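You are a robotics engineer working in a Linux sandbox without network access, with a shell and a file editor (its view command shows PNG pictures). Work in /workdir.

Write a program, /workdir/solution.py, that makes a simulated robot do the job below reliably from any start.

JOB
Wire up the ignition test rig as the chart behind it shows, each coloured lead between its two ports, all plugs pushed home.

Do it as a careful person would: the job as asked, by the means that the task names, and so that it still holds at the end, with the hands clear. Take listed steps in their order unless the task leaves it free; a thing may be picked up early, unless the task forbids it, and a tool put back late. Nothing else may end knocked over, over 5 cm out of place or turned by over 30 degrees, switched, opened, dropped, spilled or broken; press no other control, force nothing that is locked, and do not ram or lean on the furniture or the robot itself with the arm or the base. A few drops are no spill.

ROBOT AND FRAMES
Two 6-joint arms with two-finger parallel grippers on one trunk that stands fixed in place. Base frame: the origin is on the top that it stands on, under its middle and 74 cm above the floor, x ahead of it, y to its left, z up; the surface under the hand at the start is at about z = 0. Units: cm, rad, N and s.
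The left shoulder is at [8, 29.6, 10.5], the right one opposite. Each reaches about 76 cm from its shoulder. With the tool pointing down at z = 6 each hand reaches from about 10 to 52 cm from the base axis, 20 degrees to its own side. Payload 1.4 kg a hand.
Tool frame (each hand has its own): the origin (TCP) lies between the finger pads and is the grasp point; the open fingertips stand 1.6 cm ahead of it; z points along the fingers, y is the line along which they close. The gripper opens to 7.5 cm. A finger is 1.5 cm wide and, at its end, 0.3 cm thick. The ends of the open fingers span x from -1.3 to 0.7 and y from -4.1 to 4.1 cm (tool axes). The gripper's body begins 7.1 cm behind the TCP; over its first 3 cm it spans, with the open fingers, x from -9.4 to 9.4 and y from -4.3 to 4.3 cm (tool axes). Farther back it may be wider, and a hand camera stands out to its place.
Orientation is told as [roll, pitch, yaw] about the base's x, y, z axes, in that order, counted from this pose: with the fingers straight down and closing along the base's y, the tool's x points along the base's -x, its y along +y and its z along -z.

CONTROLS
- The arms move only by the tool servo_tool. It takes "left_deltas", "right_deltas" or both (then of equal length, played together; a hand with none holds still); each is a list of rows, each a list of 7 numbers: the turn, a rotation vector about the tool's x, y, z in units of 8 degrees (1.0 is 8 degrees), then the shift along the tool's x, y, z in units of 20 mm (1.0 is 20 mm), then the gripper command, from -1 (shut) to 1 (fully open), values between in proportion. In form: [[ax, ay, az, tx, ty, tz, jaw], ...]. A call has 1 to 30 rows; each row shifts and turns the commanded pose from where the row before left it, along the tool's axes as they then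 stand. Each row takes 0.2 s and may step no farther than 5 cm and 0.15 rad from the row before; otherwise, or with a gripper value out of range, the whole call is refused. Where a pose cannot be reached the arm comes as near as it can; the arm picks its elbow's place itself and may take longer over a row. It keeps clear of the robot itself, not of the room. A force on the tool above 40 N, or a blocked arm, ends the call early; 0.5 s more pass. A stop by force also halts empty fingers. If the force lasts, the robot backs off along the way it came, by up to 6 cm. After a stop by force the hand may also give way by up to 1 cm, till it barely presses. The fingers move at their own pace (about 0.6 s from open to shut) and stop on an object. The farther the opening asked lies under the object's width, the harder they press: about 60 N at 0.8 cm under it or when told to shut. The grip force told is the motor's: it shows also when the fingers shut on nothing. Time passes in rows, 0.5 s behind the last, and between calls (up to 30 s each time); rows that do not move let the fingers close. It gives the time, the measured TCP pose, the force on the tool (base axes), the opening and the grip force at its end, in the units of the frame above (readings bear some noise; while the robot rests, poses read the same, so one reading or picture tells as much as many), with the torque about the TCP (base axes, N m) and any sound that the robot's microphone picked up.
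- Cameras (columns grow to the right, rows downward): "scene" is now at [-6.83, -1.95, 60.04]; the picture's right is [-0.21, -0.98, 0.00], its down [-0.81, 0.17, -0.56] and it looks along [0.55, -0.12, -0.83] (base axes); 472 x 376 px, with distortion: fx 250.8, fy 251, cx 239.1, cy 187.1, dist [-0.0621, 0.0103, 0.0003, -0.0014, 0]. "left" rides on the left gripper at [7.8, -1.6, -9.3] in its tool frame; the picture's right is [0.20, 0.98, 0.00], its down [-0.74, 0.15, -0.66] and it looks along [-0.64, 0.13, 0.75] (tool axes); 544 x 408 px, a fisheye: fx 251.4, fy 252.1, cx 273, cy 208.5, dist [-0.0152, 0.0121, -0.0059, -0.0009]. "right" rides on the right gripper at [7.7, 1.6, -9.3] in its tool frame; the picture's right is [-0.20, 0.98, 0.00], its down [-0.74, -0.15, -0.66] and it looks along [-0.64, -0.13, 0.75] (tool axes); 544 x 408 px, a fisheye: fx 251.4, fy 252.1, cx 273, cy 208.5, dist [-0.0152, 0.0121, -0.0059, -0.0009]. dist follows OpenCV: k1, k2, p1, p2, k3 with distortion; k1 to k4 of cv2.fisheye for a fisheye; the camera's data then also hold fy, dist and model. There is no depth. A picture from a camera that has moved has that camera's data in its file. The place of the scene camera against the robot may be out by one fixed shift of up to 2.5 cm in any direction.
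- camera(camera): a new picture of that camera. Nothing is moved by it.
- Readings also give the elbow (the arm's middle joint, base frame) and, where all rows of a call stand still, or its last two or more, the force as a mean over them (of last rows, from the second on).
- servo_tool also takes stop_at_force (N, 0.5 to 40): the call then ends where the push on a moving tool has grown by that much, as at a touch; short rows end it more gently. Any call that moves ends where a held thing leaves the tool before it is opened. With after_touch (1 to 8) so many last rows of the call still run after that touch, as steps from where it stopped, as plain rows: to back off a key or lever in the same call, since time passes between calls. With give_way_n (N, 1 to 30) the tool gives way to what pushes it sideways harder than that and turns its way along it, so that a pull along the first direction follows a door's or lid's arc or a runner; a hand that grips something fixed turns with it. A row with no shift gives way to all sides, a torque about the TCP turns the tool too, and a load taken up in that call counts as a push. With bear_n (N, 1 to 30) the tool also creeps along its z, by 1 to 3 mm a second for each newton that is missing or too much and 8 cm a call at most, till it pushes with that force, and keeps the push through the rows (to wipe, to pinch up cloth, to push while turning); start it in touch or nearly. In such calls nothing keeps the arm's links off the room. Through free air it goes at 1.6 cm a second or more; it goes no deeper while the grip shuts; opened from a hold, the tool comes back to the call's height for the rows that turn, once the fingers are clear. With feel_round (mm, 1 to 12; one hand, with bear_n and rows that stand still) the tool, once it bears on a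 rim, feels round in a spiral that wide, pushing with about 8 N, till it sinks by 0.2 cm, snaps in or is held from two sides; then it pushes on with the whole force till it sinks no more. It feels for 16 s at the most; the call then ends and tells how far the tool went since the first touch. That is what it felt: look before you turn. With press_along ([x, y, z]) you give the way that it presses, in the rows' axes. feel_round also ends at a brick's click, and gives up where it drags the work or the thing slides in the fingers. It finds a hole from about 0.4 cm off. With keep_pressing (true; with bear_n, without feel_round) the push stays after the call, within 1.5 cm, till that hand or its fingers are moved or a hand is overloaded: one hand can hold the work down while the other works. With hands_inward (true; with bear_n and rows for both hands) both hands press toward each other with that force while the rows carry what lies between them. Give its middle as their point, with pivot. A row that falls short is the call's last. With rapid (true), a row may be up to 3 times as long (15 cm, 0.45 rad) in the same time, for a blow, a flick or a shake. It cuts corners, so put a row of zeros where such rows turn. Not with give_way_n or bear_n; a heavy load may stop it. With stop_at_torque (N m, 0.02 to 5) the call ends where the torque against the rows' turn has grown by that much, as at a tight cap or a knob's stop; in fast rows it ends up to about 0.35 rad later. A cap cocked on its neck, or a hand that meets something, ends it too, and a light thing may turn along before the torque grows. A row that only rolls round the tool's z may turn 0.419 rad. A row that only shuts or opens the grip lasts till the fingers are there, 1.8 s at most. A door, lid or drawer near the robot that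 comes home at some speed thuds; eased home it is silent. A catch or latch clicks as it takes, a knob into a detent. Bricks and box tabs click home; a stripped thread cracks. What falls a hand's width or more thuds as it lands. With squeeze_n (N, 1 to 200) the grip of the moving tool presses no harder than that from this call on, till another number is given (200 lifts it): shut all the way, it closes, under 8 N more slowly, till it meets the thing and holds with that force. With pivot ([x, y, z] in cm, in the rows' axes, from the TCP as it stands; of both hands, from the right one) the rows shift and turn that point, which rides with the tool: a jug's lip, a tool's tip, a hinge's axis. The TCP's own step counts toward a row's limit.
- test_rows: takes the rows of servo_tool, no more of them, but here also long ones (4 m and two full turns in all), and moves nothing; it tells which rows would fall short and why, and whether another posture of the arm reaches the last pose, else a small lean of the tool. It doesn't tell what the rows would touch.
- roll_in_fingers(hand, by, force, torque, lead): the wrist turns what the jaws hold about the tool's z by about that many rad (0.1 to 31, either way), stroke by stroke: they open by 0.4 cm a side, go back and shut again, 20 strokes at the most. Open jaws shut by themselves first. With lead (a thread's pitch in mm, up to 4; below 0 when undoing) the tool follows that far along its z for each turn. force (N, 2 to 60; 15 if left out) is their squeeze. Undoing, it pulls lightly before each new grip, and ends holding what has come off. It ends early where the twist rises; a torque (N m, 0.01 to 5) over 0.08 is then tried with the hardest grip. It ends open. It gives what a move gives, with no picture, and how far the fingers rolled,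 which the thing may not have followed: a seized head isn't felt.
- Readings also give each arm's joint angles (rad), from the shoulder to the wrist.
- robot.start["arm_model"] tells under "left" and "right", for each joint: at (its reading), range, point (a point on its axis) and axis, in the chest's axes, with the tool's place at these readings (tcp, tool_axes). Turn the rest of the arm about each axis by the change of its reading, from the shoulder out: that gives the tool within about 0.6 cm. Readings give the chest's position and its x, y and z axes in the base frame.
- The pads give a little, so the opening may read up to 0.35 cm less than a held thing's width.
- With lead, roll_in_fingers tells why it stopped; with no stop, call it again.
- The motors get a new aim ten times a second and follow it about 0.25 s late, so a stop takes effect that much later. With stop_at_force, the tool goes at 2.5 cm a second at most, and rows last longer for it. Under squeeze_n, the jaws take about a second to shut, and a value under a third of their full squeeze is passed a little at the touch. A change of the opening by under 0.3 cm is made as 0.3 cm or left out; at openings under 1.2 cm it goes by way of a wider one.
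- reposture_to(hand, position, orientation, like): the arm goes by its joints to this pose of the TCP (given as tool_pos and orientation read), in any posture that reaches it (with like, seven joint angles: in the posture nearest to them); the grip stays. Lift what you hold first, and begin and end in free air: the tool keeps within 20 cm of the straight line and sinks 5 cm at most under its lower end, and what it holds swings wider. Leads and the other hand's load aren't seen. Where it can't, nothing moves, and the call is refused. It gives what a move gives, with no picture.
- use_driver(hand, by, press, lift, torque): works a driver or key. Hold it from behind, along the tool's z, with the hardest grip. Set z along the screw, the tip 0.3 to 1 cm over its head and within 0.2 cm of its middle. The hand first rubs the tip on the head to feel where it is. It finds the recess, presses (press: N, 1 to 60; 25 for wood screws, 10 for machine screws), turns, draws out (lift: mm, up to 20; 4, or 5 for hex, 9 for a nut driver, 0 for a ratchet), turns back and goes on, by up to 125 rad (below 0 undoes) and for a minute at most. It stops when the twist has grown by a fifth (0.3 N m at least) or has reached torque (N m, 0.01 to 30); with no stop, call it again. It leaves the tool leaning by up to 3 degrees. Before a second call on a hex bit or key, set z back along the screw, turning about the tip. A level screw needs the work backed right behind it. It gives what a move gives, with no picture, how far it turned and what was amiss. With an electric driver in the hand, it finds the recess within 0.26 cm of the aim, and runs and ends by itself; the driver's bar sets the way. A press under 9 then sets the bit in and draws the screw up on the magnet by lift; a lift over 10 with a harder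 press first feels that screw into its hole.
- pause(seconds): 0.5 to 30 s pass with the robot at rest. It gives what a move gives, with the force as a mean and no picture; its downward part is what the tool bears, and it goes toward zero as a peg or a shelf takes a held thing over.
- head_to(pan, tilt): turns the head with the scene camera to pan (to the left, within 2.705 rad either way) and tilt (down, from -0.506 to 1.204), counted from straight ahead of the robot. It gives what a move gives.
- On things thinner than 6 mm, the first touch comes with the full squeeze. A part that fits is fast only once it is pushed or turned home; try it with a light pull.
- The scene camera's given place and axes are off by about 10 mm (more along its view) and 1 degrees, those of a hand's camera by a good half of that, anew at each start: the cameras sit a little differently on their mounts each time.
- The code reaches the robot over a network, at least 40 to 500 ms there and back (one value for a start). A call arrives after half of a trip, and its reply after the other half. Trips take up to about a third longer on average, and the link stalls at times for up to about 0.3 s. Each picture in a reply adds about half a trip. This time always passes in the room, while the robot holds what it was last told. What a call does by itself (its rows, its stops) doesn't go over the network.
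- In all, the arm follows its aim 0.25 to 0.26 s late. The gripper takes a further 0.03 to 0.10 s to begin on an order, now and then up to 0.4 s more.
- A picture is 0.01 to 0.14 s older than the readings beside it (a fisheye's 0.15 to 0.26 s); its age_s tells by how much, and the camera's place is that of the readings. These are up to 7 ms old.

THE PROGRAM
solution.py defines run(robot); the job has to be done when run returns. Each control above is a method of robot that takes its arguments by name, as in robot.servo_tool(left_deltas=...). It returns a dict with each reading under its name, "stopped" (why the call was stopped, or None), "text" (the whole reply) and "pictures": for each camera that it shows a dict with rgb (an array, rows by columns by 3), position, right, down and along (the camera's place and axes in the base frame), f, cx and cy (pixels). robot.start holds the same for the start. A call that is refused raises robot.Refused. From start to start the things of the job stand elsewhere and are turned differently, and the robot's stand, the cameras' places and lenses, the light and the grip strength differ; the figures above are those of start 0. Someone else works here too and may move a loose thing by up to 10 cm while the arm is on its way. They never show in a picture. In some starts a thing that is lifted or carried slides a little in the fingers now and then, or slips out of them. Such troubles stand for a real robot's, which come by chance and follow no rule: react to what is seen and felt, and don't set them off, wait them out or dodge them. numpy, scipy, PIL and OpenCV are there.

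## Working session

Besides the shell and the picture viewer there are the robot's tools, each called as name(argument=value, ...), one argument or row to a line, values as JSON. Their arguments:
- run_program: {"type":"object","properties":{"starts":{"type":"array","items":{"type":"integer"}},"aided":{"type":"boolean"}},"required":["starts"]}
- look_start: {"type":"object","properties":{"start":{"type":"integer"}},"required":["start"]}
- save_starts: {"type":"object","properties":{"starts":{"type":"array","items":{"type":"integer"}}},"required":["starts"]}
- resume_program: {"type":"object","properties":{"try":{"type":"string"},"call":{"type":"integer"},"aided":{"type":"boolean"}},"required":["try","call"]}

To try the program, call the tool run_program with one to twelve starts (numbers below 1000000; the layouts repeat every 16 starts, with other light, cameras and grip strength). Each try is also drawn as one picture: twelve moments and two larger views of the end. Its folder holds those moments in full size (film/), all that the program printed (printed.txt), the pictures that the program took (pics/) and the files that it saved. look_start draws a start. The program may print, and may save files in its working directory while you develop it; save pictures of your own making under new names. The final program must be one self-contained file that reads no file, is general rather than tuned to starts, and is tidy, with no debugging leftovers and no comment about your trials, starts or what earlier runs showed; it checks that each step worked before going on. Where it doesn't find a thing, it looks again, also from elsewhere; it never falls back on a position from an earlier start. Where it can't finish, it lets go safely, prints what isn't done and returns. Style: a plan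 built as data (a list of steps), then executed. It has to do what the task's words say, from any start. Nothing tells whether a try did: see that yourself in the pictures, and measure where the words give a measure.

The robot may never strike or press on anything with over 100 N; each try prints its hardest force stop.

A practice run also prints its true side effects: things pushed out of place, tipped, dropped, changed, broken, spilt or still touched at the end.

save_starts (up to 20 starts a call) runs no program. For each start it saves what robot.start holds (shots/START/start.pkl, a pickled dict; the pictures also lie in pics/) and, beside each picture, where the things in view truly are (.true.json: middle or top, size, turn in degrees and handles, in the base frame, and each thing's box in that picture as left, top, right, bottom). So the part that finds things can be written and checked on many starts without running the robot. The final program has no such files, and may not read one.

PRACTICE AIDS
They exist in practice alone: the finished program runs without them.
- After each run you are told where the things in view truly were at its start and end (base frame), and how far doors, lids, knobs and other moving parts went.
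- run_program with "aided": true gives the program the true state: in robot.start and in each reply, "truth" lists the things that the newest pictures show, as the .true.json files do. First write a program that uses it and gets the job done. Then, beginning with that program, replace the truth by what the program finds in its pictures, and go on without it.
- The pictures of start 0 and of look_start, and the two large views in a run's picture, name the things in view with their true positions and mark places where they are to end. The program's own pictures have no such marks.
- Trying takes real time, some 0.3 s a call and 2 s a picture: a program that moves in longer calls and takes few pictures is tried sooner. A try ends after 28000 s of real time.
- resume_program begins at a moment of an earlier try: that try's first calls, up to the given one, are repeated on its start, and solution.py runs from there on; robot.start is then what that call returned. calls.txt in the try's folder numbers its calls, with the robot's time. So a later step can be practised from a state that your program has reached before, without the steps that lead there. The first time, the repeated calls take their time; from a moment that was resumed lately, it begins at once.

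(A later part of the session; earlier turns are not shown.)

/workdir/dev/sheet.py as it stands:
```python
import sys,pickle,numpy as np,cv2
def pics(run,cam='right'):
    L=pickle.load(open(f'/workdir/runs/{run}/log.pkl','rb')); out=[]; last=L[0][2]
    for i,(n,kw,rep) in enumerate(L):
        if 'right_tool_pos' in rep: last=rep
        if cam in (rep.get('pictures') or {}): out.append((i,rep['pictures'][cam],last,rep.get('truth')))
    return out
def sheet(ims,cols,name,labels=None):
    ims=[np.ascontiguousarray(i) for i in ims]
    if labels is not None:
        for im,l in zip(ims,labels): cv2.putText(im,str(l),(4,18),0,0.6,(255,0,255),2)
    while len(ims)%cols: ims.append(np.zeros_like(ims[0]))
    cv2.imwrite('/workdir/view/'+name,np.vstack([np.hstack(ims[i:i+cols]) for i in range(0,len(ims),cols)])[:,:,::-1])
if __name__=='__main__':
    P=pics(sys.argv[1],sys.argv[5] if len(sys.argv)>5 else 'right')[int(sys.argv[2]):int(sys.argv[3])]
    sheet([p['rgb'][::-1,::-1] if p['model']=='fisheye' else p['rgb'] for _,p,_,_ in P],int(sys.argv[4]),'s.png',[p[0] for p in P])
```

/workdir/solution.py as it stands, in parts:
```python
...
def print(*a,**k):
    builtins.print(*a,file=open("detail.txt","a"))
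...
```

View /workdir/view/s1.png

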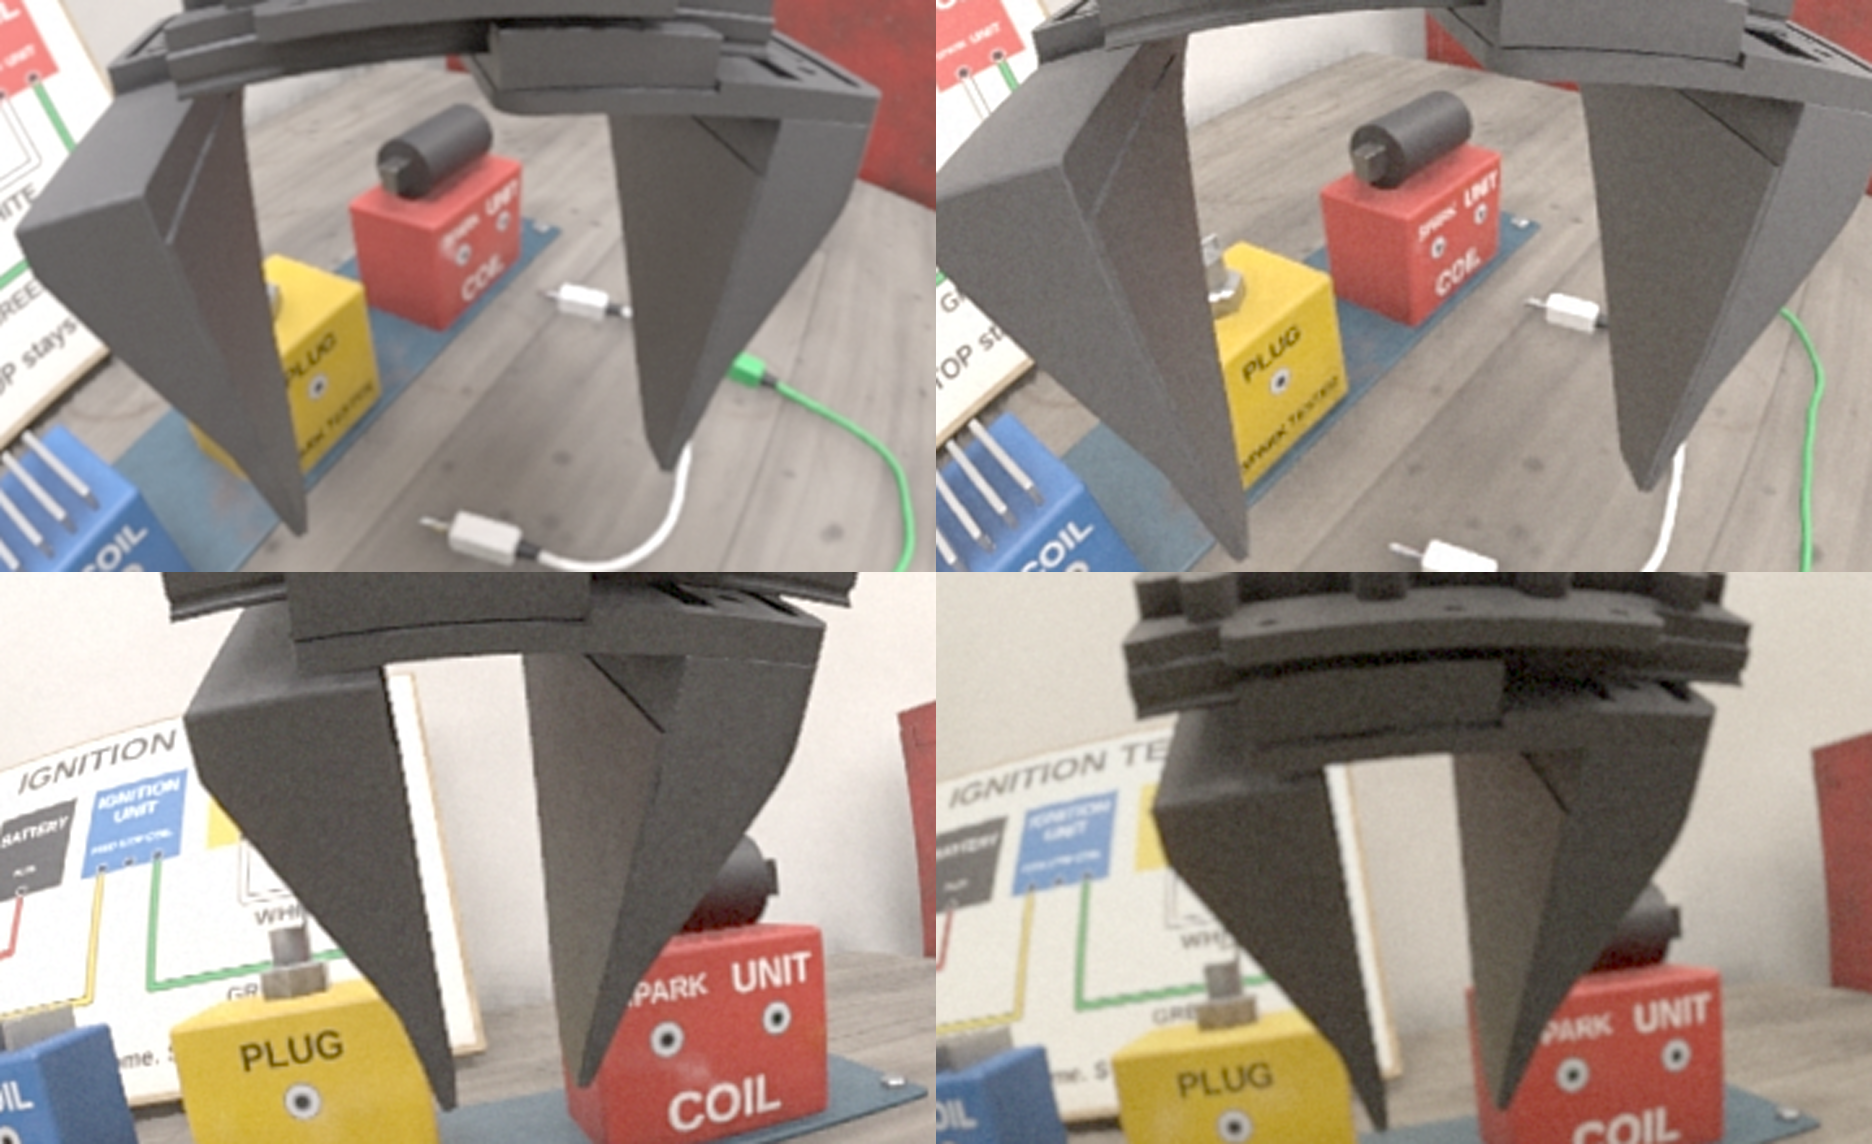

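```bash
mkdir -p /workdir/src; cd /workdir/src; cat > a_head.py <<'EOF'
"""Wire up the ignition test rig with the right arm.

Lengths are in cm, angles in rad unless a name says degrees. A pose is a 4 x 4 matrix. Things are
placed in the rig frame: its origin is on the bench under the STOP port, x runs to the right along
the fronts of the modules, y into them and z up. A plug's frame has its origin in the middle of the
body and y along the pin.
"""
from collections import namedtuple

import cv2
import numpy as np
from scipy import ndimage, optimize
from scipy.spatial.transform import Rotation

# The chart: each lead with its two ports. STOP stays empty.
CHART = {
    "white": ("TESTER PLUG", "COIL SPARK"),
    "green": ("UNIT COIL", "COIL UNIT"),
    "red": ("KEY BATT", "BATTERY PLUS"),
    "yellow": ("KEY OUT", "UNIT FEED"),
}

# The build of the rig, of a plug and of the fingers.
PORTS = {"KEY OUT": -31.0, "KEY BATT": -27.0, "BATTERY PLUS": -16.0, "UNIT FEED": -3.8,
         "UNIT STOP": 0.0, "UNIT COIL": 3.8, "TESTER PLUG": 14.5, "COIL SPARK": 25.5,
         "COIL UNIT": 29.5}
PORT_HEIGHT = 4.22
Module = namedtuple("Module", "colour middle width top highest")
MODULES = [Module("grey", -29.0, 8.2, 7.0, 11.0), Module("black", -16.0, 11.0, 9.2, 10.2),
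           Module("blue", 0.0, 11.8, 7.0, 8.2), Module("yellow", 14.5, 7.4, 7.0, 10.5),
           Module("red", 27.5, 8.2, 7.0, 11.0)]
MODULE_DEPTH = 7.0
BODY = np.array([0.6, 1.3, 0.6])  # half sizes
BODY_ROUNDING = 0.15
PIN_LENGTH = 1.4


class Trouble(Exception):
    """A step did not work."""


# ---------------------------------------------------------------- geometry

def pose(position=(0, 0, 0), turn=(0, 0, 0)):
    """The pose at a position, turned by a rotation vector."""
    result = np.eye(4)
    result[:3, :3] = cv2.Rodrigues(np.array(turn, float))[0]
    result[:3, 3] = position
    return result


def inverse(frame):
    return np.linalg.inv(frame)


def place(frame, points):
    return np.asarray(points, float) @ frame[:3, :3].T + frame[:3, 3]


def turn_of(matrix):
    return Rotation.from_matrix(matrix[:3, :3]).as_rotvec()


def nudged(frame, change):
    """A pose shifted and turned about its own origin, along the axes that it is given in."""
    result = pose(frame[:3, 3] + change[:3], change[3:6])
    result[:3, :3] = result[:3, :3] @ frame[:3, :3]
    return result


def difference(frame, other):
    """The change that nudges the other pose onto the first."""
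    return np.r_[frame[:3, 3] - other[:3, 3], turn_of(frame[:3, :3] @ other[:3, :3].T)]


def unit(vectors):
    return vectors / (np.linalg.norm(vectors, axis=-1, keepdims=True) + 1e-12)


def grid(*axes):
    """All combinations of the values of the axes, one to a row."""
    return np.stack(np.meshgrid(*map(np.atleast_1d, axes), indexing="ij"), -1).reshape(-1, len(axes))


def climb(score, start, spread, rounds=12, count=300):
    """The values near start that score best, by the cross-entropy method, and their score."""
    random = np.random.default_rng(0)
    mean, covariance = np.array(start, float), np.diag(np.square(spread))
    for _ in range(rounds):
        trials = random.multivariate_normal(mean, covariance, count)
        best = trials[np.argsort(-score(trials))[:count // 8]]
        mean, covariance = best.mean(0), 0.75 * np.cov(best.T) + 0.25 * covariance
    return mean, float(score(mean[None])[0])


class Kinematics:
    """The right arm as its readings tell it, in the base frame."""

    JOINTS = [0, 1, 3, 4, 5, 6]

    def __init__(self, start):
        model, chest = start["arm_model"]["right"], np.array(start["chest position"])
        self.at, self.range, points, axes = (
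            np.array(model[key], float)[self.JOINTS] for key in ("at", "range", "point", "axis"))
        self.points, self.axes = points + chest, unit(axes)
        self.tool = pose(model["tcp"] + chest, turn_of(np.array(model["tool_axes"]).T))

    def forward(self, angles):
        """The tool's pose and its Jacobian."""
        frame, points, axes = np.eye(4), [], []
        for point, axis, angle in zip(self.points, self.axes, angles - self.at):
            points.append(place(frame, point))
            axes.append(frame[:3, :3] @ axis)
            step = pose(turn=axis * angle)
            step[:3, 3] = point - step[:3, :3] @ point
            frame = frame @ step
        tool = frame @ self.tool
        return tool, np.hstack([np.cross(axes, tool[:3, 3] - points), axes]).T

    def solve(self, goal):
        """The joint angles for a pose, and how far they are from the nearest end of a range."""
        angles, weight = self.at.copy(), np.repeat([1.0, 20.0], 3)
        for _ in range(40):
            tool, jacobian = self.forward(angles)
            error, jacobian = weight * difference(goal, tool), weight[:, None] * jacobian
            if np.linalg.norm(error) < 0.01:
                return angles, min(np.min(angles - self.range[:, 0]),
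                                   np.min(self.range[:, 1] - angles))
            step = np.linalg.solve(jacobian.T @ jacobian + 0.5 * np.eye(6), jacobian.T @ error)
            angles += step * min(1, 0.5 / np.abs(step).max())
        return angles, -1.0

EOF
cat > b_view.py <<'EOF'

# ---------------------------------------------------------------- pictures

class View:
    """A picture with its lens. told is the camera's pose as read, in the base frame, and pose
    the best estimate of it in the rig frame."""

    def __init__(self, picture):
        self.fisheye = picture["model"] == "fisheye"
        self.focal = np.array([picture["f"], picture["fy"]])
        self.centre = np.array([picture["cx"], picture["cy"]])
        self.dist = np.array(picture["dist"])
        axes = np.array([picture["right"], picture["down"], picture["along"]]).T
        self.told = pose(picture["position"], turn_of(axes))
        self.pose = self.told
        rgb = picture["rgb"].astype(np.float32)
        plain = rgb[(np.ptp(rgb, axis=2) < 0.3 * rgb.max(2)) & (rgb.min(2) > 50)]
        self.rgb = rgb / (np.median(plain, axis=0) if len(plain) else np.float32(128))
        self.layers = {}

    def lens(self, local):
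        """The pixels of points in the camera's frame."""
        k, across = self.dist, np.hypot(local[..., 0], local[..., 1]) + 1e-9
        if self.fisheye:
            angle = np.arctan2(across, local[..., 2])
            square = angle * angle
            radius = angle * (1 + square * (k[0] + square * (k[1] + square * (k[2] + square * k[3]))))
        else:
            radius = across / np.maximum(local[..., 2], across / 2)
            radius = radius * (1 + radius ** 2 * (k[0] + radius ** 2 * k[1]))
        return local[..., :2] * (radius / across)[..., None] * self.focal + self.centre

    def pixels(self, points, camera=None):
        camera = self.pose if camera is None else camera
        return self.lens((points - camera[:3, 3]) @ camera[:3, :3])

    def layer(self, colour):
        """How strongly each pixel has a colour, in units of the picture's usual brightness."""
        if colour not in self.layers:
            red, green, blue = np.moveaxis(self.rgb, 2, 0)
            self.layers[colour] = {
                "red": lambda: red - np.maximum(green, blue) - 0.5 * np.abs(green - blue),
                "yellow": lambda: np.minimum(red, green) - blue - 0.5 * np.abs(red - green),
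                "green": lambda: green - np.maximum(red, blue),
                "blue": lambda: blue - 0.7 * red - 0.3 * green,
                "white": lambda: self.rgb.min(2),
                "bright": lambda: self.rgb.max(2),
            }[colour]()
        return self.layers[colour]


def sample(image, pixels, outside=0.0):
    """An image's values at pixels that need not be whole."""
    return ndimage.map_coordinates(image, [pixels[..., 1], pixels[..., 0]], order=1, cval=outside)


def peak(values):
    """The index of the highest value along the last axis, refined by a parabola."""
    index = np.clip(values.argmax(-1), 1, values.shape[-1] - 2)[..., None]
    low, mid, high = (np.take_along_axis(values, index + i, -1)[..., 0] for i in (-1, 0, 1))
    return index[..., 0] + np.clip((high - low) / np.maximum(4 * mid - 2 * (low + high), 1e-9), -1, 1)


def rig_likeness(view):
    """A function that tells, for many poses of the camera, how well the rig's colours match."""
    patches = []
    for module in MODULES[1:]:
        across = module.middle + module.width * np.linspace(-0.45, 0.45, 5)
        around = module.middle + (module.width / 2 + 2) * np.array([-1, 1])
        box = np.vstack([grid(across, 0, [1.0, 3.0, 5.0, module.top - 0.4]),
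                         grid(across, [1.0, 3.5, 6.0], module.top)])
        patches += [(module.colour, box, 1.0), (module.colour, grid(across, -3.5, 0), -0.4),
                    (module.colour, grid(around, 0, [4.0, module.top + 2]), -0.4)]
    bright = view.layer("bright")
    maps = {colour: np.clip(4 * view.layer(colour) / (bright + 0.2) - 0.5, 0, 1)
            for colour in ("red", "yellow", "blue")}
    maps["black"] = 0.5 * np.clip(3 - 4 * bright, 0, 1) * (bright > 0.08)
    maps = {colour: cv2.GaussianBlur(image, (0, 0), 3) for colour, image in maps.items()}

    def likeness(cameras):
        total = 0
        for colour, points, weight in patches:
            local = (points - cameras[:, None, :3, 3]) @ cameras[:, :3, :3]
            total = total + weight * sample(maps[colour], view.lens(local)).mean(1)
        return total
    return likeness


def poses(values):
    """Many poses from rows of a position and a rotation vector."""
    result = np.tile(np.eye(4), (len(values), 1, 1))
    result[:, :3, :3] = Rotation.from_rotvec(values[:, 3:6]).as_matrix()
    result[:, :3, 3] = values[:, :3]
    return result


def spot_rig(view):
    """The rig's rough pose in the base frame from its colours alone, or None."""
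    likeness = rig_likeness(view)

    def score(values):
        full = np.zeros((len(values), 6))
        full[:, [0, 1, 5]] = values
        return likeness(inverse(poses(full)) @ view.told)

    trials = grid(np.arange(10, 70, 3.0), np.arange(-50, 50, 3.0), np.radians(np.arange(-180, 0, 9) + 45))
    starts = trials[np.argsort(-score(trials))[:5]]
    best, value = max((climb(score, start, [2, 2, 0.1], 8, 120) for start in starts),
                      key=lambda found: found[1])
    return (pose([*best[:2], 0], [0, 0, best[2]]), value) if value > 1.0 else (None, value)


def match_colours(view):
    """The camera's pose in the rig frame, from the rig's colours and a rough view.pose."""
    likeness, spread = rig_likeness(view), np.array([2.5, 2.5, 1.0, 0.05, 0.05, 0.07])

    def score(values):
        cameras = poses(values)
        cameras[:, :3, :3] = cameras[:, :3, :3] @ view.pose[:3, :3]
        cameras[:, :3, 3] += view.pose[:3, 3]
        return likeness(cameras) - 0.01 * np.sum(np.square(values / spread), 1)

    return nudged(view.pose, climb(score, np.zeros(6), spread, 20, 400)[0])


FACE_STEP = 0.05
Mark = namedtuple("Mark", "point pattern")


def face_patch(view, point, half_width, half_height):
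    """The modules' fronts around a point as seen from straight ahead, with rows running up."""
    x, z = (FACE_STEP * np.arange(-half, half + 1) for half in (half_width, half_height))
    points = point + grid(z, x, 0)[:, [1, 2, 0]].reshape(len(z), len(x), 3)
    return sample(view.layer("white"), view.pixels(points)).astype(np.float32)


def port_point(port):
    return np.array([PORTS[port], 0, PORT_HEIGHT])


def ring_mark(port):
    """A port as a mark: a bright ring around a dark hole."""
    radius = np.hypot(*np.mgrid[-13:14, -13:14]) * FACE_STEP
    front = 0.7 if port.startswith("KEY") else 0.15
    pattern = np.select([radius < 0.24, radius < 0.54], [0.0, 1.0], front).astype(np.float32)
    return Mark(port_point(port), cv2.GaussianBlur(pattern, (0, 0), 2))


def find_mark(view, mark, reach):
    """The pixel of a mark within reach of where it is expected, or None."""
    sight = mark.point - view.pose[:3, 3]
    if sight[1] < 0.45 * np.linalg.norm(sight) or sight @ sight > 60 * sight[1]:
        return None
    margin = int(reach / FACE_STEP)
    half_height, half_width = np.array(mark.pattern.shape) // 2
    patch = face_patch(view, mark.point, half_width + margin, half_height + margin)
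    scores = cv2.matchTemplate(patch, mark.pattern, cv2.TM_CCOEFF_NORMED)
    row, column = np.unravel_index(scores.argmax(), scores.shape)
    if not 0.75 < scores[row, column] <= 1 or min(row, column) == 0 or max(row, column) == 2 * margin:
        return None
    shift = np.array([peak(scores[row]) - margin, 0, peak(scores[:, column]) - margin])
    return view.pixels(mark.point + FACE_STEP * shift)

EOF
cat > ../dev/mk.sh <<'EOF'
#!/bin/bash
cd /workdir/src; cat [a-z]_*.py > /workdir/dev/sol.py
EOF
chmod +x ../dev/mk.sh; ../dev/mk.sh; cd ../dev; cat > data.py <<'EOF'
import pickle,glob,numpy as np,cv2
from sheet import sheet
RUNS=[f'010_start{i}' for i in range(8)]+[f'011_start{i}' for i in range(8,16)]
def load(run): return pickle.load(open(f'/workdir/runs/{run}/log.pkl','rb'))
def shots(L,cam='right'):
    out=[];last=L[0][2]
    for i,(n,kw,rep) in enumerate(L):
        if 'right_tool_pos' in rep: last=rep
        if cam in (rep.get('pictures') or {}): out.append((i,rep['pictures'][cam],last,rep.get('truth')))
    return out
def plugs(L):
    P={}
    for n,kw,rep in L:
        for t in rep.get('truth') or []:
            if t['name'].endswith('plug'): P[(t['name'],tuple(np.round(t['centre'],1)))]=t
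    return list(P.values())
EOF
cat > v1.py <<'EOF'
from sol import *; from data import *; import time
for run in RUNS:
    L=load(run); t=time.time()
    v=View(L[0][2]['pictures']['scene']); rig,val=spot_rig(v); t1=time.time()
    v=View(shots(L)[1][1]); v.pose=inverse(rig)@v.told; p0=v.pose
    v.pose=match_colours(v)
    out=[]
    for p in PORTS:
        m=ring_mark(p); px=find_mark(v,m,1.3)
        out.append('   -   ' if px is None else '%3d,%3d'%tuple(px-v.pixels(m.point)))
    d=difference(v.pose,p0)
    print(run[4:],rig[:2,3].round(1),np.degrees(turn_of(rig)[2]).round(1),round(val,2),d[:3].round(1),np.degrees(d[3:]).round(1),'|'.join(out),round(t1-t,1),round(time.time()-t1,1))
EOF
python3 v1.py
```

```text
start0 [ 40.2 -11. ] -45.6 1.28 [-2.7 -1.7  0.2] [2.9 3.2 0. ]    -   |   -   |   -   |   -   |  9,  0|  5,  0| -2,  1| -5,  1| -5,  1 0.3 0.2
start1 [ 40.4 -12.8] -47.5 1.33 [-2.3 -4.3  0.9] [4.3 2.3 0.1]    -   |   -   |   -   |   -   |  8,  0|   -   | -3,  1| -5,  1| -5,  1 0.3 0.2
start2 [ 42.5 -14.9] -46.2 1.23 [ 1.  -2.   0.1] [0.2 1.9 3.9]    -   |   -   |   -   |   -   |   -   |   -   |  2,  0| -4,  1| -5,  1 0.3 0.2
start3 [ 40.3 -13.9] -48.9 1.39 [-1.2 -3.4  1.1] [4.5 3.  0.5]    -   |   -   |   -   |   -   |   -   |  4,  1| -3,  1| -6,  1| -5,  1 0.3 0.2
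start4 [ 40.4 -13.9] -47.0 1.3 [-1.5 -4.3  0.3] [3.  0.2 1.7]    -   |   -   |   -   |   -   |   -   |  6,  0| -3,  1| -6,  1| -6,  1 0.3 0.2
start5 [71.   9.2] -33.6 1.55 [1.4 0.5 0.1] [ 1.4 -0.7 -2.9]    -   |   -   |   -   |   -   |   -   |   -   |   -   |   -   |   -    0.3 0.1
start6 [ 42.  -13.9] -47.7 1.33 [ 0.2 -2.   0.2] [ 2.8  2.  -0.6]    -   |   -   |   -   |   -   |   -   |  5,  0| -3,  1| -5,  1| -5,  1 0.3 0.2
start7 [ 41.6 -13.6] -47.4 1.38 [-1.  -2.7  1. ] [ 5.1  1.3 -0.4]    -   |   -   |   -   |   -   |   -   |   -   | -2,  1| -4,  1| -4,  0 0.3 0.2
start8 [ 41.7 -14.6] -47.7 1.24 [ 0.1 -2.5 -0. ] [ 1.8  6.3 -1.9]    -   |   -   |   -   |   -   |  9,  0|  5,  0| -2,  1| -5,  1| -4,  1 0.3 0.2
start9 [ 40.8 -12.9] -48.1 1.31 [-1.1 -1.9  0.4] [2.5 3.7 1.9]    -   |   -   |   -   |   -   |   -   |  6,  0| -3,  1| -5,  1| -4,  0 0.3 0.2
start10 [ 40.6 -12.1] -45.8 1.29 [-0.8 -1.6  0.3] [4.  2.2 2.6]    -   |   -   |   -   |   -   |   -   |  4,  0| -4,  1| -7,  1| -6,  1 0.3 0.2
start11 [ 40.1 -12.2] -46.8 1.34 [-1.9 -0.8  0.2] [2.3 3.2 2.6]    -   |   -   |   -   |   -   |   -   |  5,  1| -3,  1| -5,  1| -5,  1 0.3 0.2
start12 [ 39.8 -12.7] -46.5 1.27 [-2.5 -2.7  1. ] [4.5 0.9 0.6]    -   |   -   |   -   |   -   |   -   |  6,  0| -1,  0| -4,  0| -4,  0 0.3 0.2
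start13 [ 40.5 -13.6] -43.4 1.32 [-0.2 -2.5  0.8] [4.2 0.4 4.6]    -   |   -   |   -   |   -   |  9,  0|  5,  0| -2,  0| -5,  0| -5,  0 0.3 0.2
start14 [ 41.9 -12.5] -47.3 1.34 [-1.1 -1.4  0. ] [3.2 0.4 1.6]    -   |   -   |   -   |   -   |   -   |  6,  0| -3,  1| -6,  1| -5,  0 0.3 0.2
start15 [ 41.9 -13.7] -47.6 1.37 [-0.1 -1.8  0.3] [ 2.   4.4 -0.2]    -   |   -   |   -   |   -   |   -   |  5,  0| -2,  1| -4,  0| -4,  0 0.3 0.2
```

```bash
cd /workdir/src; python3 - <<'EOF'
s=open('b_view.py').read()
a=s.index('def rig_likeness'); b=s.index('def poses(values)')
new='''def outline(half, rounding, eyes, count):
    """Where a rounded box ends as seen from each of some eyes, in the box's frame: count points
    on each edge, their outward normals and weights, which are zero for edges that don't bound it."""
    corners, along = [], []
    for axis in range(3):
        spans = [[-1.0, 1.0]] * 3
        spans[axis] = (np.arange(count) + 0.5) * 2 / count - 1
        corners.append(grid(*spans))
        along.append(np.tile(np.eye(3)[axis], (4 * count, 1)))
    corners, along = np.vstack(corners), np.vstack(along)
    inner, sides = corners * (half - rounding), np.sign(corners) * (1 - along)
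    sight = unit(eyes[:, None] - inner)
    facing = sight * sides
    bounding = (facing.max(-1) > 0) & (facing.min(-1) < 0)
    normals = np.cross(along, sight)
    weights = bounding * np.linalg.norm(normals, axis=-1) * (along @ half)
    normals = unit(normals) * np.sign(np.sum(normals * sides, -1, keepdims=True))
    return inner + rounding * normals, normals, weights / weights.sum(1, keepdims=True)


def looked_up(view, image, cameras, points):
    """An image's values at points, for many poses of the camera among these points."""
    return sample(image, view.lens((points - cameras[:, None, :3, 3]) @ cameras[:, :3, :3]))


def rig_likeness(view):
    """A function that tells, for many poses of the camera, how well the rig's colours match."""
    bright = view.layer("bright")
    maps = {colour: np.clip(4 * view.layer(colour) / (bright + 0.2) - 0.5, 0, 1)
            for colour in ("red", "yellow", "blue")}
    maps["paper"] = np.clip(4 * view.layer("white") - 5, 0, 1)
    maps = {colour: cv2.GaussianBlur(image, (0, 0), 2) for colour, image in maps.items()}
    bench = grid(np.linspace(-32, 32, 12), [-3.0, -6.0], 0)

    def likeness(cameras):
        total = -2 * looked_up(view, maps["paper"], cameras, bench).mean(1)
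        for module in MODULES[2:]:
            half = np.array([module.width, MODULE_DEPTH, module.top - PLATE]) / 2
            middle = np.array([module.middle, half[1], PLATE + half[2]])
            points, normals, weights = outline(half, 0.2, cameras[:, :3, 3] - middle, 3)
            for offset, gain in ((-2.0, 0.5), (-0.7, 0.5), (0.7, -0.5)):
                values = looked_up(view, maps[module.colour], cameras, middle + points + offset * normals)
                total += gain * np.sum(weights * values, 1)
        return total
    return likeness


'''
s=s[:a]+new+s[b:]
s=s.replace("value > 1.0 else","value > 0.5 else")
open('b_view.py','w').write(s)
s=open('a_head.py').read()
s=s.replace("MODULE_DEPTH = 7.0\n","MODULE_DEPTH = 7.0\nPLATE = 0.6  # the thickness of the plate under the modules\n")
open('a_head.py','w').write(s)
EOF
cd ../dev; ./mk.sh; python3 v1.py
```

```text
start0 [ 41.8 -14. ] -43.7 1.41 [-0.8  1.2 -0.9] [ 1.5  1.1 -2.2]    -   |   -   | -2,  6|  0,  5|  0,  4|  0,  3|  2,  1|  1,  0|  1,  0 0.9 0.4
start1 [ 42.  -15.8] -45.5 1.49 [-0.7 -1.1  0.1] [ 2.3 -0.1 -2.1]    -   |   -   |  0,  6|  0,  4|  1,  4|   -   |  2,  2|  1,  0|  1,  0 0.9 0.4
start2 [ 45.  -18.1] -45.9 1.32 [ 4.   1.8 -1.1] [-1.8  1.  -0.1]    -   |   -   |  5,  6|  6,  5|   -   |  5,  4|  3,  1|  1,  0|  0,  0 0.9 0.4
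start3 [ 41.6 -16.8] -45.0 1.49 [1.4 0.1 0.9] [1.3 0.9 1.1]    -   |   -   |   -   | -2,  7|   -   | -1,  6|  0,  4|  0,  2|  0,  2 0.9 0.4
start4 [ 41.7 -16.5] -44.0 1.3 [-0.2 -1.8 -0.9] [ 2.5 -1.6  0.5]    -   |   -   |  3,  6|  6,  4|  6,  4|  6,  3|  5,  1|  1,  0|  0,  0 0.9 0.4
start5 [ 37.3 -12.3] -44.2 1.48 [ 0.2 -1.1 -0.1] [ 2.7  0.2 -0.5]    -   |   -   |   -   | -1,  6| -1,  5| -1,  5|  0,  3|   -   |  0,  1 0.9 0.4
start6 [ 43.4 -16.7] -44.5 1.41 [ 2.6  1.1 -0.6] [ 0.8  0.3 -1.4]    -   |   -   | -1,  8|  0,  6|   -   |  0,  5|  1,  2|  1,  0|  1,  0 0.9 0.4
start7 [ 43.2 -16.4] -44.2 1.54 [2.  0.6 0.2] [ 2.9 -0.8 -0.2]    -   |   -   |  0,  5|  0,  5|  0,  4|   -   |  0,  3|  2,  1|  2,  1 0.9 0.4
start8 [ 43.6 -17.7] -45.8 1.35 [ 2.1  0.7 -0.8] [-0.3  4.  -4.4]    -   |   -   |   -   |  0,  5|  0,  4|  0,  4|  2,  2|  1,  0|  1,  0 0.9 0.4
start9 [ 42.4 -15.7] -45.3 1.42 [ 1.3  1.5 -0.6] [0.8 2.  0.5]    -   |   -   |   -   | -1,  7|   -   |  0,  5|  1,  3|  2,  0|  2,  0 0.9 0.4
start10 [ 42.5 -15. ] -45.0 1.4 [ 1.5  1.4 -0.6] [2.1 0.8 0.3]    -   |   -   | -1,  6| -1,  6|   -   | -1,  5|  0,  3|  1,  1|  1,  0 0.9 0.4
start11 [ 41.9 -15.1] -44.4 1.47 [ 0.6  2.4 -0.7] [0.4 1.6 1. ]    -   |   -   |   -   | -1,  8|   -   |  0,  6|  1,  3|  2,  0|  2,  0 0.9 0.4
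start12 [ 41.4 -15.5] -43.9 1.34 [0.1 0.5 0.1] [ 2.5 -0.7 -0.2]    -   |   -   | -1,  7|  0,  6|  0,  5|  0,  4|  1,  2|  2,  0|  2,  0 0.9 0.4
start13 [ 43.2 -16.6] -45.5 1.39 [0.4 1.  0.2] [ 1.3 -1.7 -2.4]    -   |   -   |   -   |  0,  7|  1,  6|  2,  5|  3,  2|  1,  0|   -    0.9 0.4
start14 [ 43.8 -15.4] -45.7 1.46 [ 0.9  2.1 -0.3] [ 0.1 -2.  -0.7]    -   |   -   | -1,  6|  0,  5|  0,  5|  0,  5|  1,  3|  0,  2|  0,  2 0.9 0.4
start15 [ 43.7 -16.5] -44.0 1.47 [ 2.3  1.6 -0.6] [ 0.2  2.2 -1.2]    -   |   -   |   -   | -2,  6|   -   |  0,  4|  2,  2|  2,  0|  1,  0 0.9 0.4
```

```bash
cd /workdir/src; cat > c_plug.py <<'EOF'

def edge_near(image, pixels, normals, reach):
    """How far along each normal the image falls most steeply, and how steeply."""
    steps = np.arange(-reach - 1, reach + 1.1, 0.5)
    profiles = sample(image, pixels[:, None] + steps[:, None] * normals[:, None], np.nan)
    falls = np.nan_to_num(profiles[:, :-4] - profiles[:, 4:])
    return 0.5 * peak(falls) - reach, np.maximum(falls.max(1), 0)


def fit_edges(shapes, spread, reaches=(3, 2, 2)):
    """The small change that lays outlines on their edges. Each shape is an image and a function of
    the change that gives the outline's pixels, pixels just outside of them and weights."""
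    change = np.zeros(len(spread))
    for reach in reaches:
        edges = []
        for image, shape in shapes:
            pixels, outside, weights = shape(change)
            normals = unit(outside - pixels)
            offsets, falls = edge_near(image, pixels, normals, reach)
            usual = np.quantile(falls[weights > 0], 0.6) + 1e-6
            trust = np.sqrt(weights / weights.max()) * np.minimum(falls / usual, 1)
            edges.append((pixels + offsets[:, None] * normals, normals * trust[:, None]))

        def errors(values):
            gaps = np.concatenate([np.sum((shape(values)[0] - found) * normals, 1) / 0.6
                                   for (_, shape), (found, normals) in zip(shapes, edges)])
            return np.r_[np.sign(gaps) * np.sqrt(np.log1p(gaps ** 2)), values / spread]

        change = optimize.least_squares(errors, change, x_scale=spread, max_nfev=10).x
    return change


def plug_layer(view, colour):
    """An image that is high on things of a lead's colour, and a mask of them."""
    if colour != "white":
        return view.layer(colour), view.layer(colour) > 0.2 * view.layer("bright") + 0.03
    white = view.layer("white")
    small = cv2.resize(white, None, fx=1 / 8, fy=1 / 8, interpolation=cv2.INTER_AREA)
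    bench = cv2.resize(ndimage.median_filter(small, 9), white.shape[::-1]) + 0.05
    return np.clip(white / bench - 0.85, 0, 0.6), white > 1.22 * bench


def refine_plug(view, image, plug, spread):
    """A plug's pose with its outline laid on the image's edges; spread is in its own axes."""
    points, normals, weights = (
        part[0] for part in outline(BODY, BODY_ROUNDING, place(inverse(plug), [view.pose[:3, 3]]), 8))
    points, normals, weights = points[weights > 0], normals[weights > 0], weights[weights > 0]

    def shape(change):
        moved = plug @ pose(change[:3], change[3:])
        return (view.pixels(place(moved, points)), view.pixels(place(moved, points + 0.1 * normals)),
                weights)

    change = fit_edges([(image, shape)], np.array(spread))
    return plug @ pose(change[:3], change[3:])


def plug_likeness(view, mask, plugs):
    """For many poses of a plug, how well its body's outline matches a blurred mask: 1 at best."""
    cameras = inverse(plugs) @ view.pose
    points, normals, weights = outline(BODY, BODY_ROUNDING, cameras[:, :3, 3], 4)
    inside, outside = (looked_up(view, mask, cameras, points + offset * normals) for offset in (-0.22, 0.22))
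    return np.sum(weights * (inside - outside), 1)


def lying(values):
    """The poses of plugs on the bench, from rows of x, y and the turn from pointing at the rig."""
    full = np.zeros((len(values), 6))
    full[:, [0, 1, 5]], full[:, 2] = values, BODY[2]
    return poses(full)


def tail_likeness(view, mask, plug):
    """How much the plug's rear end looks like it: the black sleeve, then the lead."""
    sleeve = view.pixels(place(plug, grid([-0.15, 0.15], [-1.7, -2.0], 0.1)))
    beside = view.pixels(place(plug, grid([-1.2, 1.2], [-1.7, -2.3], -0.6)))
    lead = view.pixels(place(plug, grid([-0.15, 0, 0.15], [-2.7, -3.0], 0)))
    bright = view.layer("bright")
    dark = 1 - sample(bright, sleeve, 1).mean() / (np.median(sample(bright, beside, 1)) + 0.02)
    return max(dark, -0.5) + sample(mask, lead).reshape(3, 2).max(0).mean()


Sighting = namedtuple("Sighting", "pose likeness pixel_size")


def spot_plugs(view, colour):
    """The plugs of a colour that lie on the bench before the rig."""
    image, mask = plug_layer(view, colour)
    x, y = np.arange(-55, 55, 0.25), np.arange(-40, -0.9, 0.25)
    points = grid(x, y, BODY[2]).reshape(len(x), len(y), 3)
    distances = np.linalg.norm(points - view.pose[:3, 3], axis=2)
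    pixel_sizes = distances / view.focal[0]
    depth = cv2.distanceTransform(mask.astype(np.uint8), cv2.DIST_L2, 5)
    thickness = sample(depth, view.pixels(points)) * pixel_sizes * (view.pose[2, 3] > 0.22 * distances)
    blobs, _ = ndimage.label(thickness > 0.42 + 0.2 * pixel_sizes)
    mask = cv2.GaussianBlur(mask.astype(np.float32), (0, 0), 0.8)
    found = []
    for number, box in enumerate(ndimage.find_objects(blobs), 1):
        inside = blobs[box] == number
        if thickness[box][inside].max() > 1.5 or inside.sum() > 400:
            continue
        middle = np.average(points[box][inside], 0, thickness[box][inside] ** 4)
        trials = grid(middle[0] + np.array([-0.5, 0, 0.5]), middle[1] + np.array([-0.5, 0, 0.5]),
                      np.arange(12) * np.pi / 12)
        scores = plug_likeness(view, mask, lying(trials))
        if scores.max() < 0.3:
            continue
        best, likeness = climb(lambda values: plug_likeness(view, mask, lying(values)),
                               trials[scores.argmax()], [0.25, 0.25, 0.15], 5, 64)
        if likeness < 0.45:
            continue
        plug = refine_plug(view, image, lying(best[None])[0], [1, 1, 0.001, 0.001, 0.001, 0.3])
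        ways = [plug, plug @ pose(turn=(0, 0, np.pi))]
        tails = [tail_likeness(view, mask, way) for way in ways]
        found.append((Sighting(ways[int(np.argmax(tails))], likeness, pixel_sizes[box][inside].mean()),max(tails),min(tails)))
    return found

EOF
cat > d_bear.py <<'EOF'

class Bearings:
    """Where the right hand truly is in the rig frame, learnt from what its camera sees of the rig.

    The values are the rig's place and turn in the base frame, the errors of the six joint readings
    and the camera's error against the tool as read."""

    SPREAD = np.r_[5, 5, 0.2, np.radians([0.5, 0.7, 0.7, 1.5, 1.5, 2]), [0.7] * 3, np.radians([3] * 3)]
    PLAY = np.r_[[0.12] * 3, np.radians([0.3] * 3)]  # of the camera, from one picture to the next
    BLUR = 0.3  # px

    def __init__(self, arm, rig, mount):
        self.arm, self.told_mount, self.mount = arm, mount, mount
        self.prior = np.r_[rig[:2, 3], turn_of(rig)[2], np.zeros(12)]
        self.values = self.prior.copy()
        self.marks = [ring_mark(port) for port in PORTS]
        self.records = []

    def rig(self, values=None):
        x, y, turn = (self.values if values is None else values)[:3]
        return pose((x, y, 0), (0, 0, turn))

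    def camera(self, told, jacobian, values):
        """The camera's pose in the rig frame for a pose of the tool as read."""
        tool = nudged(told, jacobian @ values[3:9])
        return inverse(self.rig(values)) @ tool @ pose(values[9:12], values[12:15]) @ self.told_mount

    def jacobian(self, told):
        return self.arm.forward(self.arm.solve(told)[0])[1]

    def expect(self, view):
        """Give a picture of the hand's camera the pose that the readings suggest."""
        told = view.told @ inverse(self.told_mount)
        view.pose = self.camera(told, self.jacobian(told), self.values)

    def fix(self, view, reach=0.8, looseness=1.0):
        """Correct a picture's pose by the marks that it shows, and give those that agree."""
        seen = [(mark.point, find_mark(view, mark, reach)) for mark in self.marks]
        seen = [(point, pixel) for point, pixel in seen if pixel is not None]
        while seen:
            points, pixels = map(np.array, zip(*seen))

            def errors(change):
                gaps = view.pixels(points, nudged(view.pose, change)) - pixels
                return np.r_[gaps.ravel() / self.BLUR, change / self.PLAY / looseness]

            result = optimize.least_squares(errors, np.zeros(6), x_scale=self.PLAY, loss="soft_l1", f_scale=2)
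            misfits = np.linalg.norm(result.fun[:-6].reshape(-1, 2), axis=1) * self.BLUR
            if misfits.max() < 1.2:
                view.pose = nudged(view.pose, result.x)
                break
            del seen[misfits.argmax()]
        return seen

    def learn(self, view, seen):
        """Add the marks seen in a picture to what is known, and fit the values anew."""
        points, pixels = map(np.array, zip(*seen))
        sway = np.array([(view.pixels(points, nudged(view.pose, change)) - view.pixels(points)).ravel()
                         for change in np.diag(self.PLAY)])
        scatter = np.linalg.cholesky(sway.T @ sway + self.BLUR ** 2 * np.eye(pixels.size))
        told = view.told @ inverse(self.told_mount)
        self.records.append((view, told, self.jacobian(told), points, pixels, inverse(scatter)))

        def errors(values):
            gaps = [weights @ (view.pixels(points, self.camera(told, jacobian, values)) - pixels).ravel()
                    for view, told, jacobian, points, pixels, weights in self.records]
            return np.concatenate(gaps + [(values - self.prior) / self.SPREAD])

        result = optimize.least_squares(errors, self.values, x_scale=self.SPREAD)
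        self.values = result.x
        return result

EOF
cd ../dev; ./mk.sh; cat > v2.py <<'EOF'
from sol import *; from data import *; import time,sys
def toolpose(rep):
    T=np.eye(4); T[:3,:3]=Rotation.from_euler('xyz',rep['right_orientation']).as_matrix()@np.diag([-1.,1,-1]); T[:3,3]=rep['right_tool_pos']; return T
def calib(L):
    st=L[0][2]; v=View(st['pictures']['scene']); rig,val=spot_rig(v)
    B=Bearings(Kinematics(st),rig,inverse(toolpose(st))@View(st['pictures']['right']).told)
    V=[View(s[1]) for s in shots(L)]; cnt=[]
    for k,v in enumerate(V[1:]+V[:1]):
        B.expect(v); p0=v.pose
        if k==0: v.pose=match_colours(v)
        seen=B.fix(v,1.8 if k<3 else 1.0,8 if k<3 else 3); 
        seen=B.fix(v,0.6,3); cnt.append(len(seen))
        if seen: res=B.learn(v,seen)
    return B,V,cnt,res
if __name__=='__main__':
  np.set_printoptions(suppress=True,linewidth=200)
  out={}
  for run in RUNS:
    L=load(run); t=time.time(); B,V,cnt,res=calib(L)
    x=B.values
    print(run[4:],cnt,'chi %.2f'%np.sqrt(np.mean(res.fun**2)),x[:2].round(1),np.degrees(x[2]).round(1),np.degrees(x[3:9]).round(1),x[9:12].round(2),np.degrees(x[12:]).round(1),round(time.time()-t,1))
  C=np.linalg.inv(res.jac.T@res.jac); sd=np.sqrt(np.diag(C)); print(sd[:2].round(2),np.degrees(sd[2:9]).round(2),sd[9:12].round(2),np.degrees(sd[12:]).round(2))
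EOF
python3 v2.py
```

```text
start0 [7, 5, 6, 7, 5, 5, 6, 3, 4] chi 0.35 [ 40.9 -15.1] -44.9 [0.  0.1 0.3 0.7 0.1 0.6] [ 0.31  0.07 -0.1 ] [0.4 0.1 1.5] 2.1
start1 [6, 5, 6, 7, 5, 5, 6, 3, 4] chi 0.45 [ 41.6 -14.9] -44.7 [ 0.   0.1  0.1 -0.6 -0.9  0.4] [ 0.85  0.68 -0.95] [ 0.9  0.1 -0.1] 2.1
start2 [6, 4, 6, 5, 5, 5, 6, 3, 4] chi 0.51 [ 40.  -16.1] -45.9 [-0.1  0.3  0.5  3.   2.7 -0.6] [-1.17  0.01  1.18] [ 0.5 -0.  -0.8] 2.0
start3 [5, 5, 6, 6, 4, 5, 6, 4, 4] chi 0.68 [ 40.9 -14.5] -44.0 [ 0.   0.2  0.2  0.6 -3.  -1.3] [-0.56  0.15 -0.73] [ 1.6 -0.3 -1.6] 2.0
start4 [7, 6, 6, 7, 5, 5, 6, 3, 4] chi 0.42 [ 41.8 -15.4] -45.0 [-0.   0.3 -0.2 -0.4  0.3 -0.3] [0.5  0.37 0.18] [ 1.   0.3 -1.3] 2.0
start5 [5, 4, 6, 5, 4, 6, 6, 5, 4] chi 0.41 [ 38.3 -11.2] -44.4 [ 0.   0.1  0.1 -1.2 -1.5  0.2] [ 0.23  0.17 -0.55] [1.  0.2 0.2] 2.0
start6 [6, 5, 6, 6, 5, 5, 6, 4, 4] chi 0.30 [ 41.2 -15.3] -45.1 [-0.   0.   0.4  0.1  0.6  0.1] [-0.21 -0.2   0.22] [ 0.6 -0.4  0.6] 1.9
start7 [6, 4, 6, 7, 5, 5, 6, 3, 4] chi 0.37 [ 42.3 -14.8] -44.7 [ 0.   0.  -0.  -2.1 -1.1  0.5] [-0.15  0.4  -0.62] [1.1 0.1 0.3] 2.0
start8 [7, 5, 6, 6, 5, 6, 6, 3, 4] chi 0.48 [ 39.8 -14.6] -44.4 [-0.   0.2  0.6  2.8 -1.7  0.4] [-0.16  0.37  0.55] [ 0.1 -0.6  1.5] 2.0
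start9 [6, 4, 6, 5, 4, 5, 6, 3, 4] chi 0.37 [ 40.5 -15.1] -44.8 [-0.   0.1  0.3  1.6 -0.5 -0.6] [-0.68  0.14  0.12] [ 0.3  0.2 -1.2] 2.0
start10 [6, 5, 6, 6, 4, 6, 6, 4, 4] chi 0.31 [ 41.1 -15. ] -44.7 [-0.  -0.   0.3  0.4 -0.8 -0.5] [-0.25 -0.36  0.06] [ 1.  -0.7 -0.4] 2.0
start11 [6, 5, 6, 6, 5, 5, 5, 3, 4] chi 0.34 [ 40.8 -15. ] -44.6 [ 0.  -0.   0.3  0.8 -1.3 -0.5] [-0.77  0.14  0.8 ] [ 0.7  0.3 -1.1] 2.0
start12 [7, 4, 6, 6, 4, 5, 6, 3, 4] chi 0.33 [ 42.  -15.1] -44.8 [ 0.   0.2 -0.2 -1.1 -0.5  0.1] [-0.49  0.1  -0.6 ] [ 1.2 -0.2  0.1] 2.0
start13 [7, 4, 6, 7, 5, 5, 6, 3, 4] chi 0.40 [ 41.6 -15.3] -44.8 [-0.   0.1  0.1 -0.4 -0.2 -0.3] [-0.23  0.2  -0.63] [ 1.2 -0.3 -1. ] 2.0
start14 [7, 5, 6, 7, 5, 5, 6, 3, 4] chi 0.32 [ 41.8 -15.5] -45.1 [-0.   0.1  0.1 -1.   0.7 -0.2] [-0.07  0.21  0.46] [ 0.7  0.3 -0.9] 2.0
start15 [6, 4, 6, 6, 3, 5, 6, 3, 4] chi 0.48 [ 40.3 -15.1] -44.9 [-0.   0.4  0.2  2.6 -0.3 -0.1] [-0.42  0.25 -0.27] [0.7 0.6 0.3] 2.0
[0.22 0.37] [0.56 0.5  0.26 0.35 0.36 0.43 1.64] [0.15 0.22 0.16] [0.36 0.45 1.65]
```

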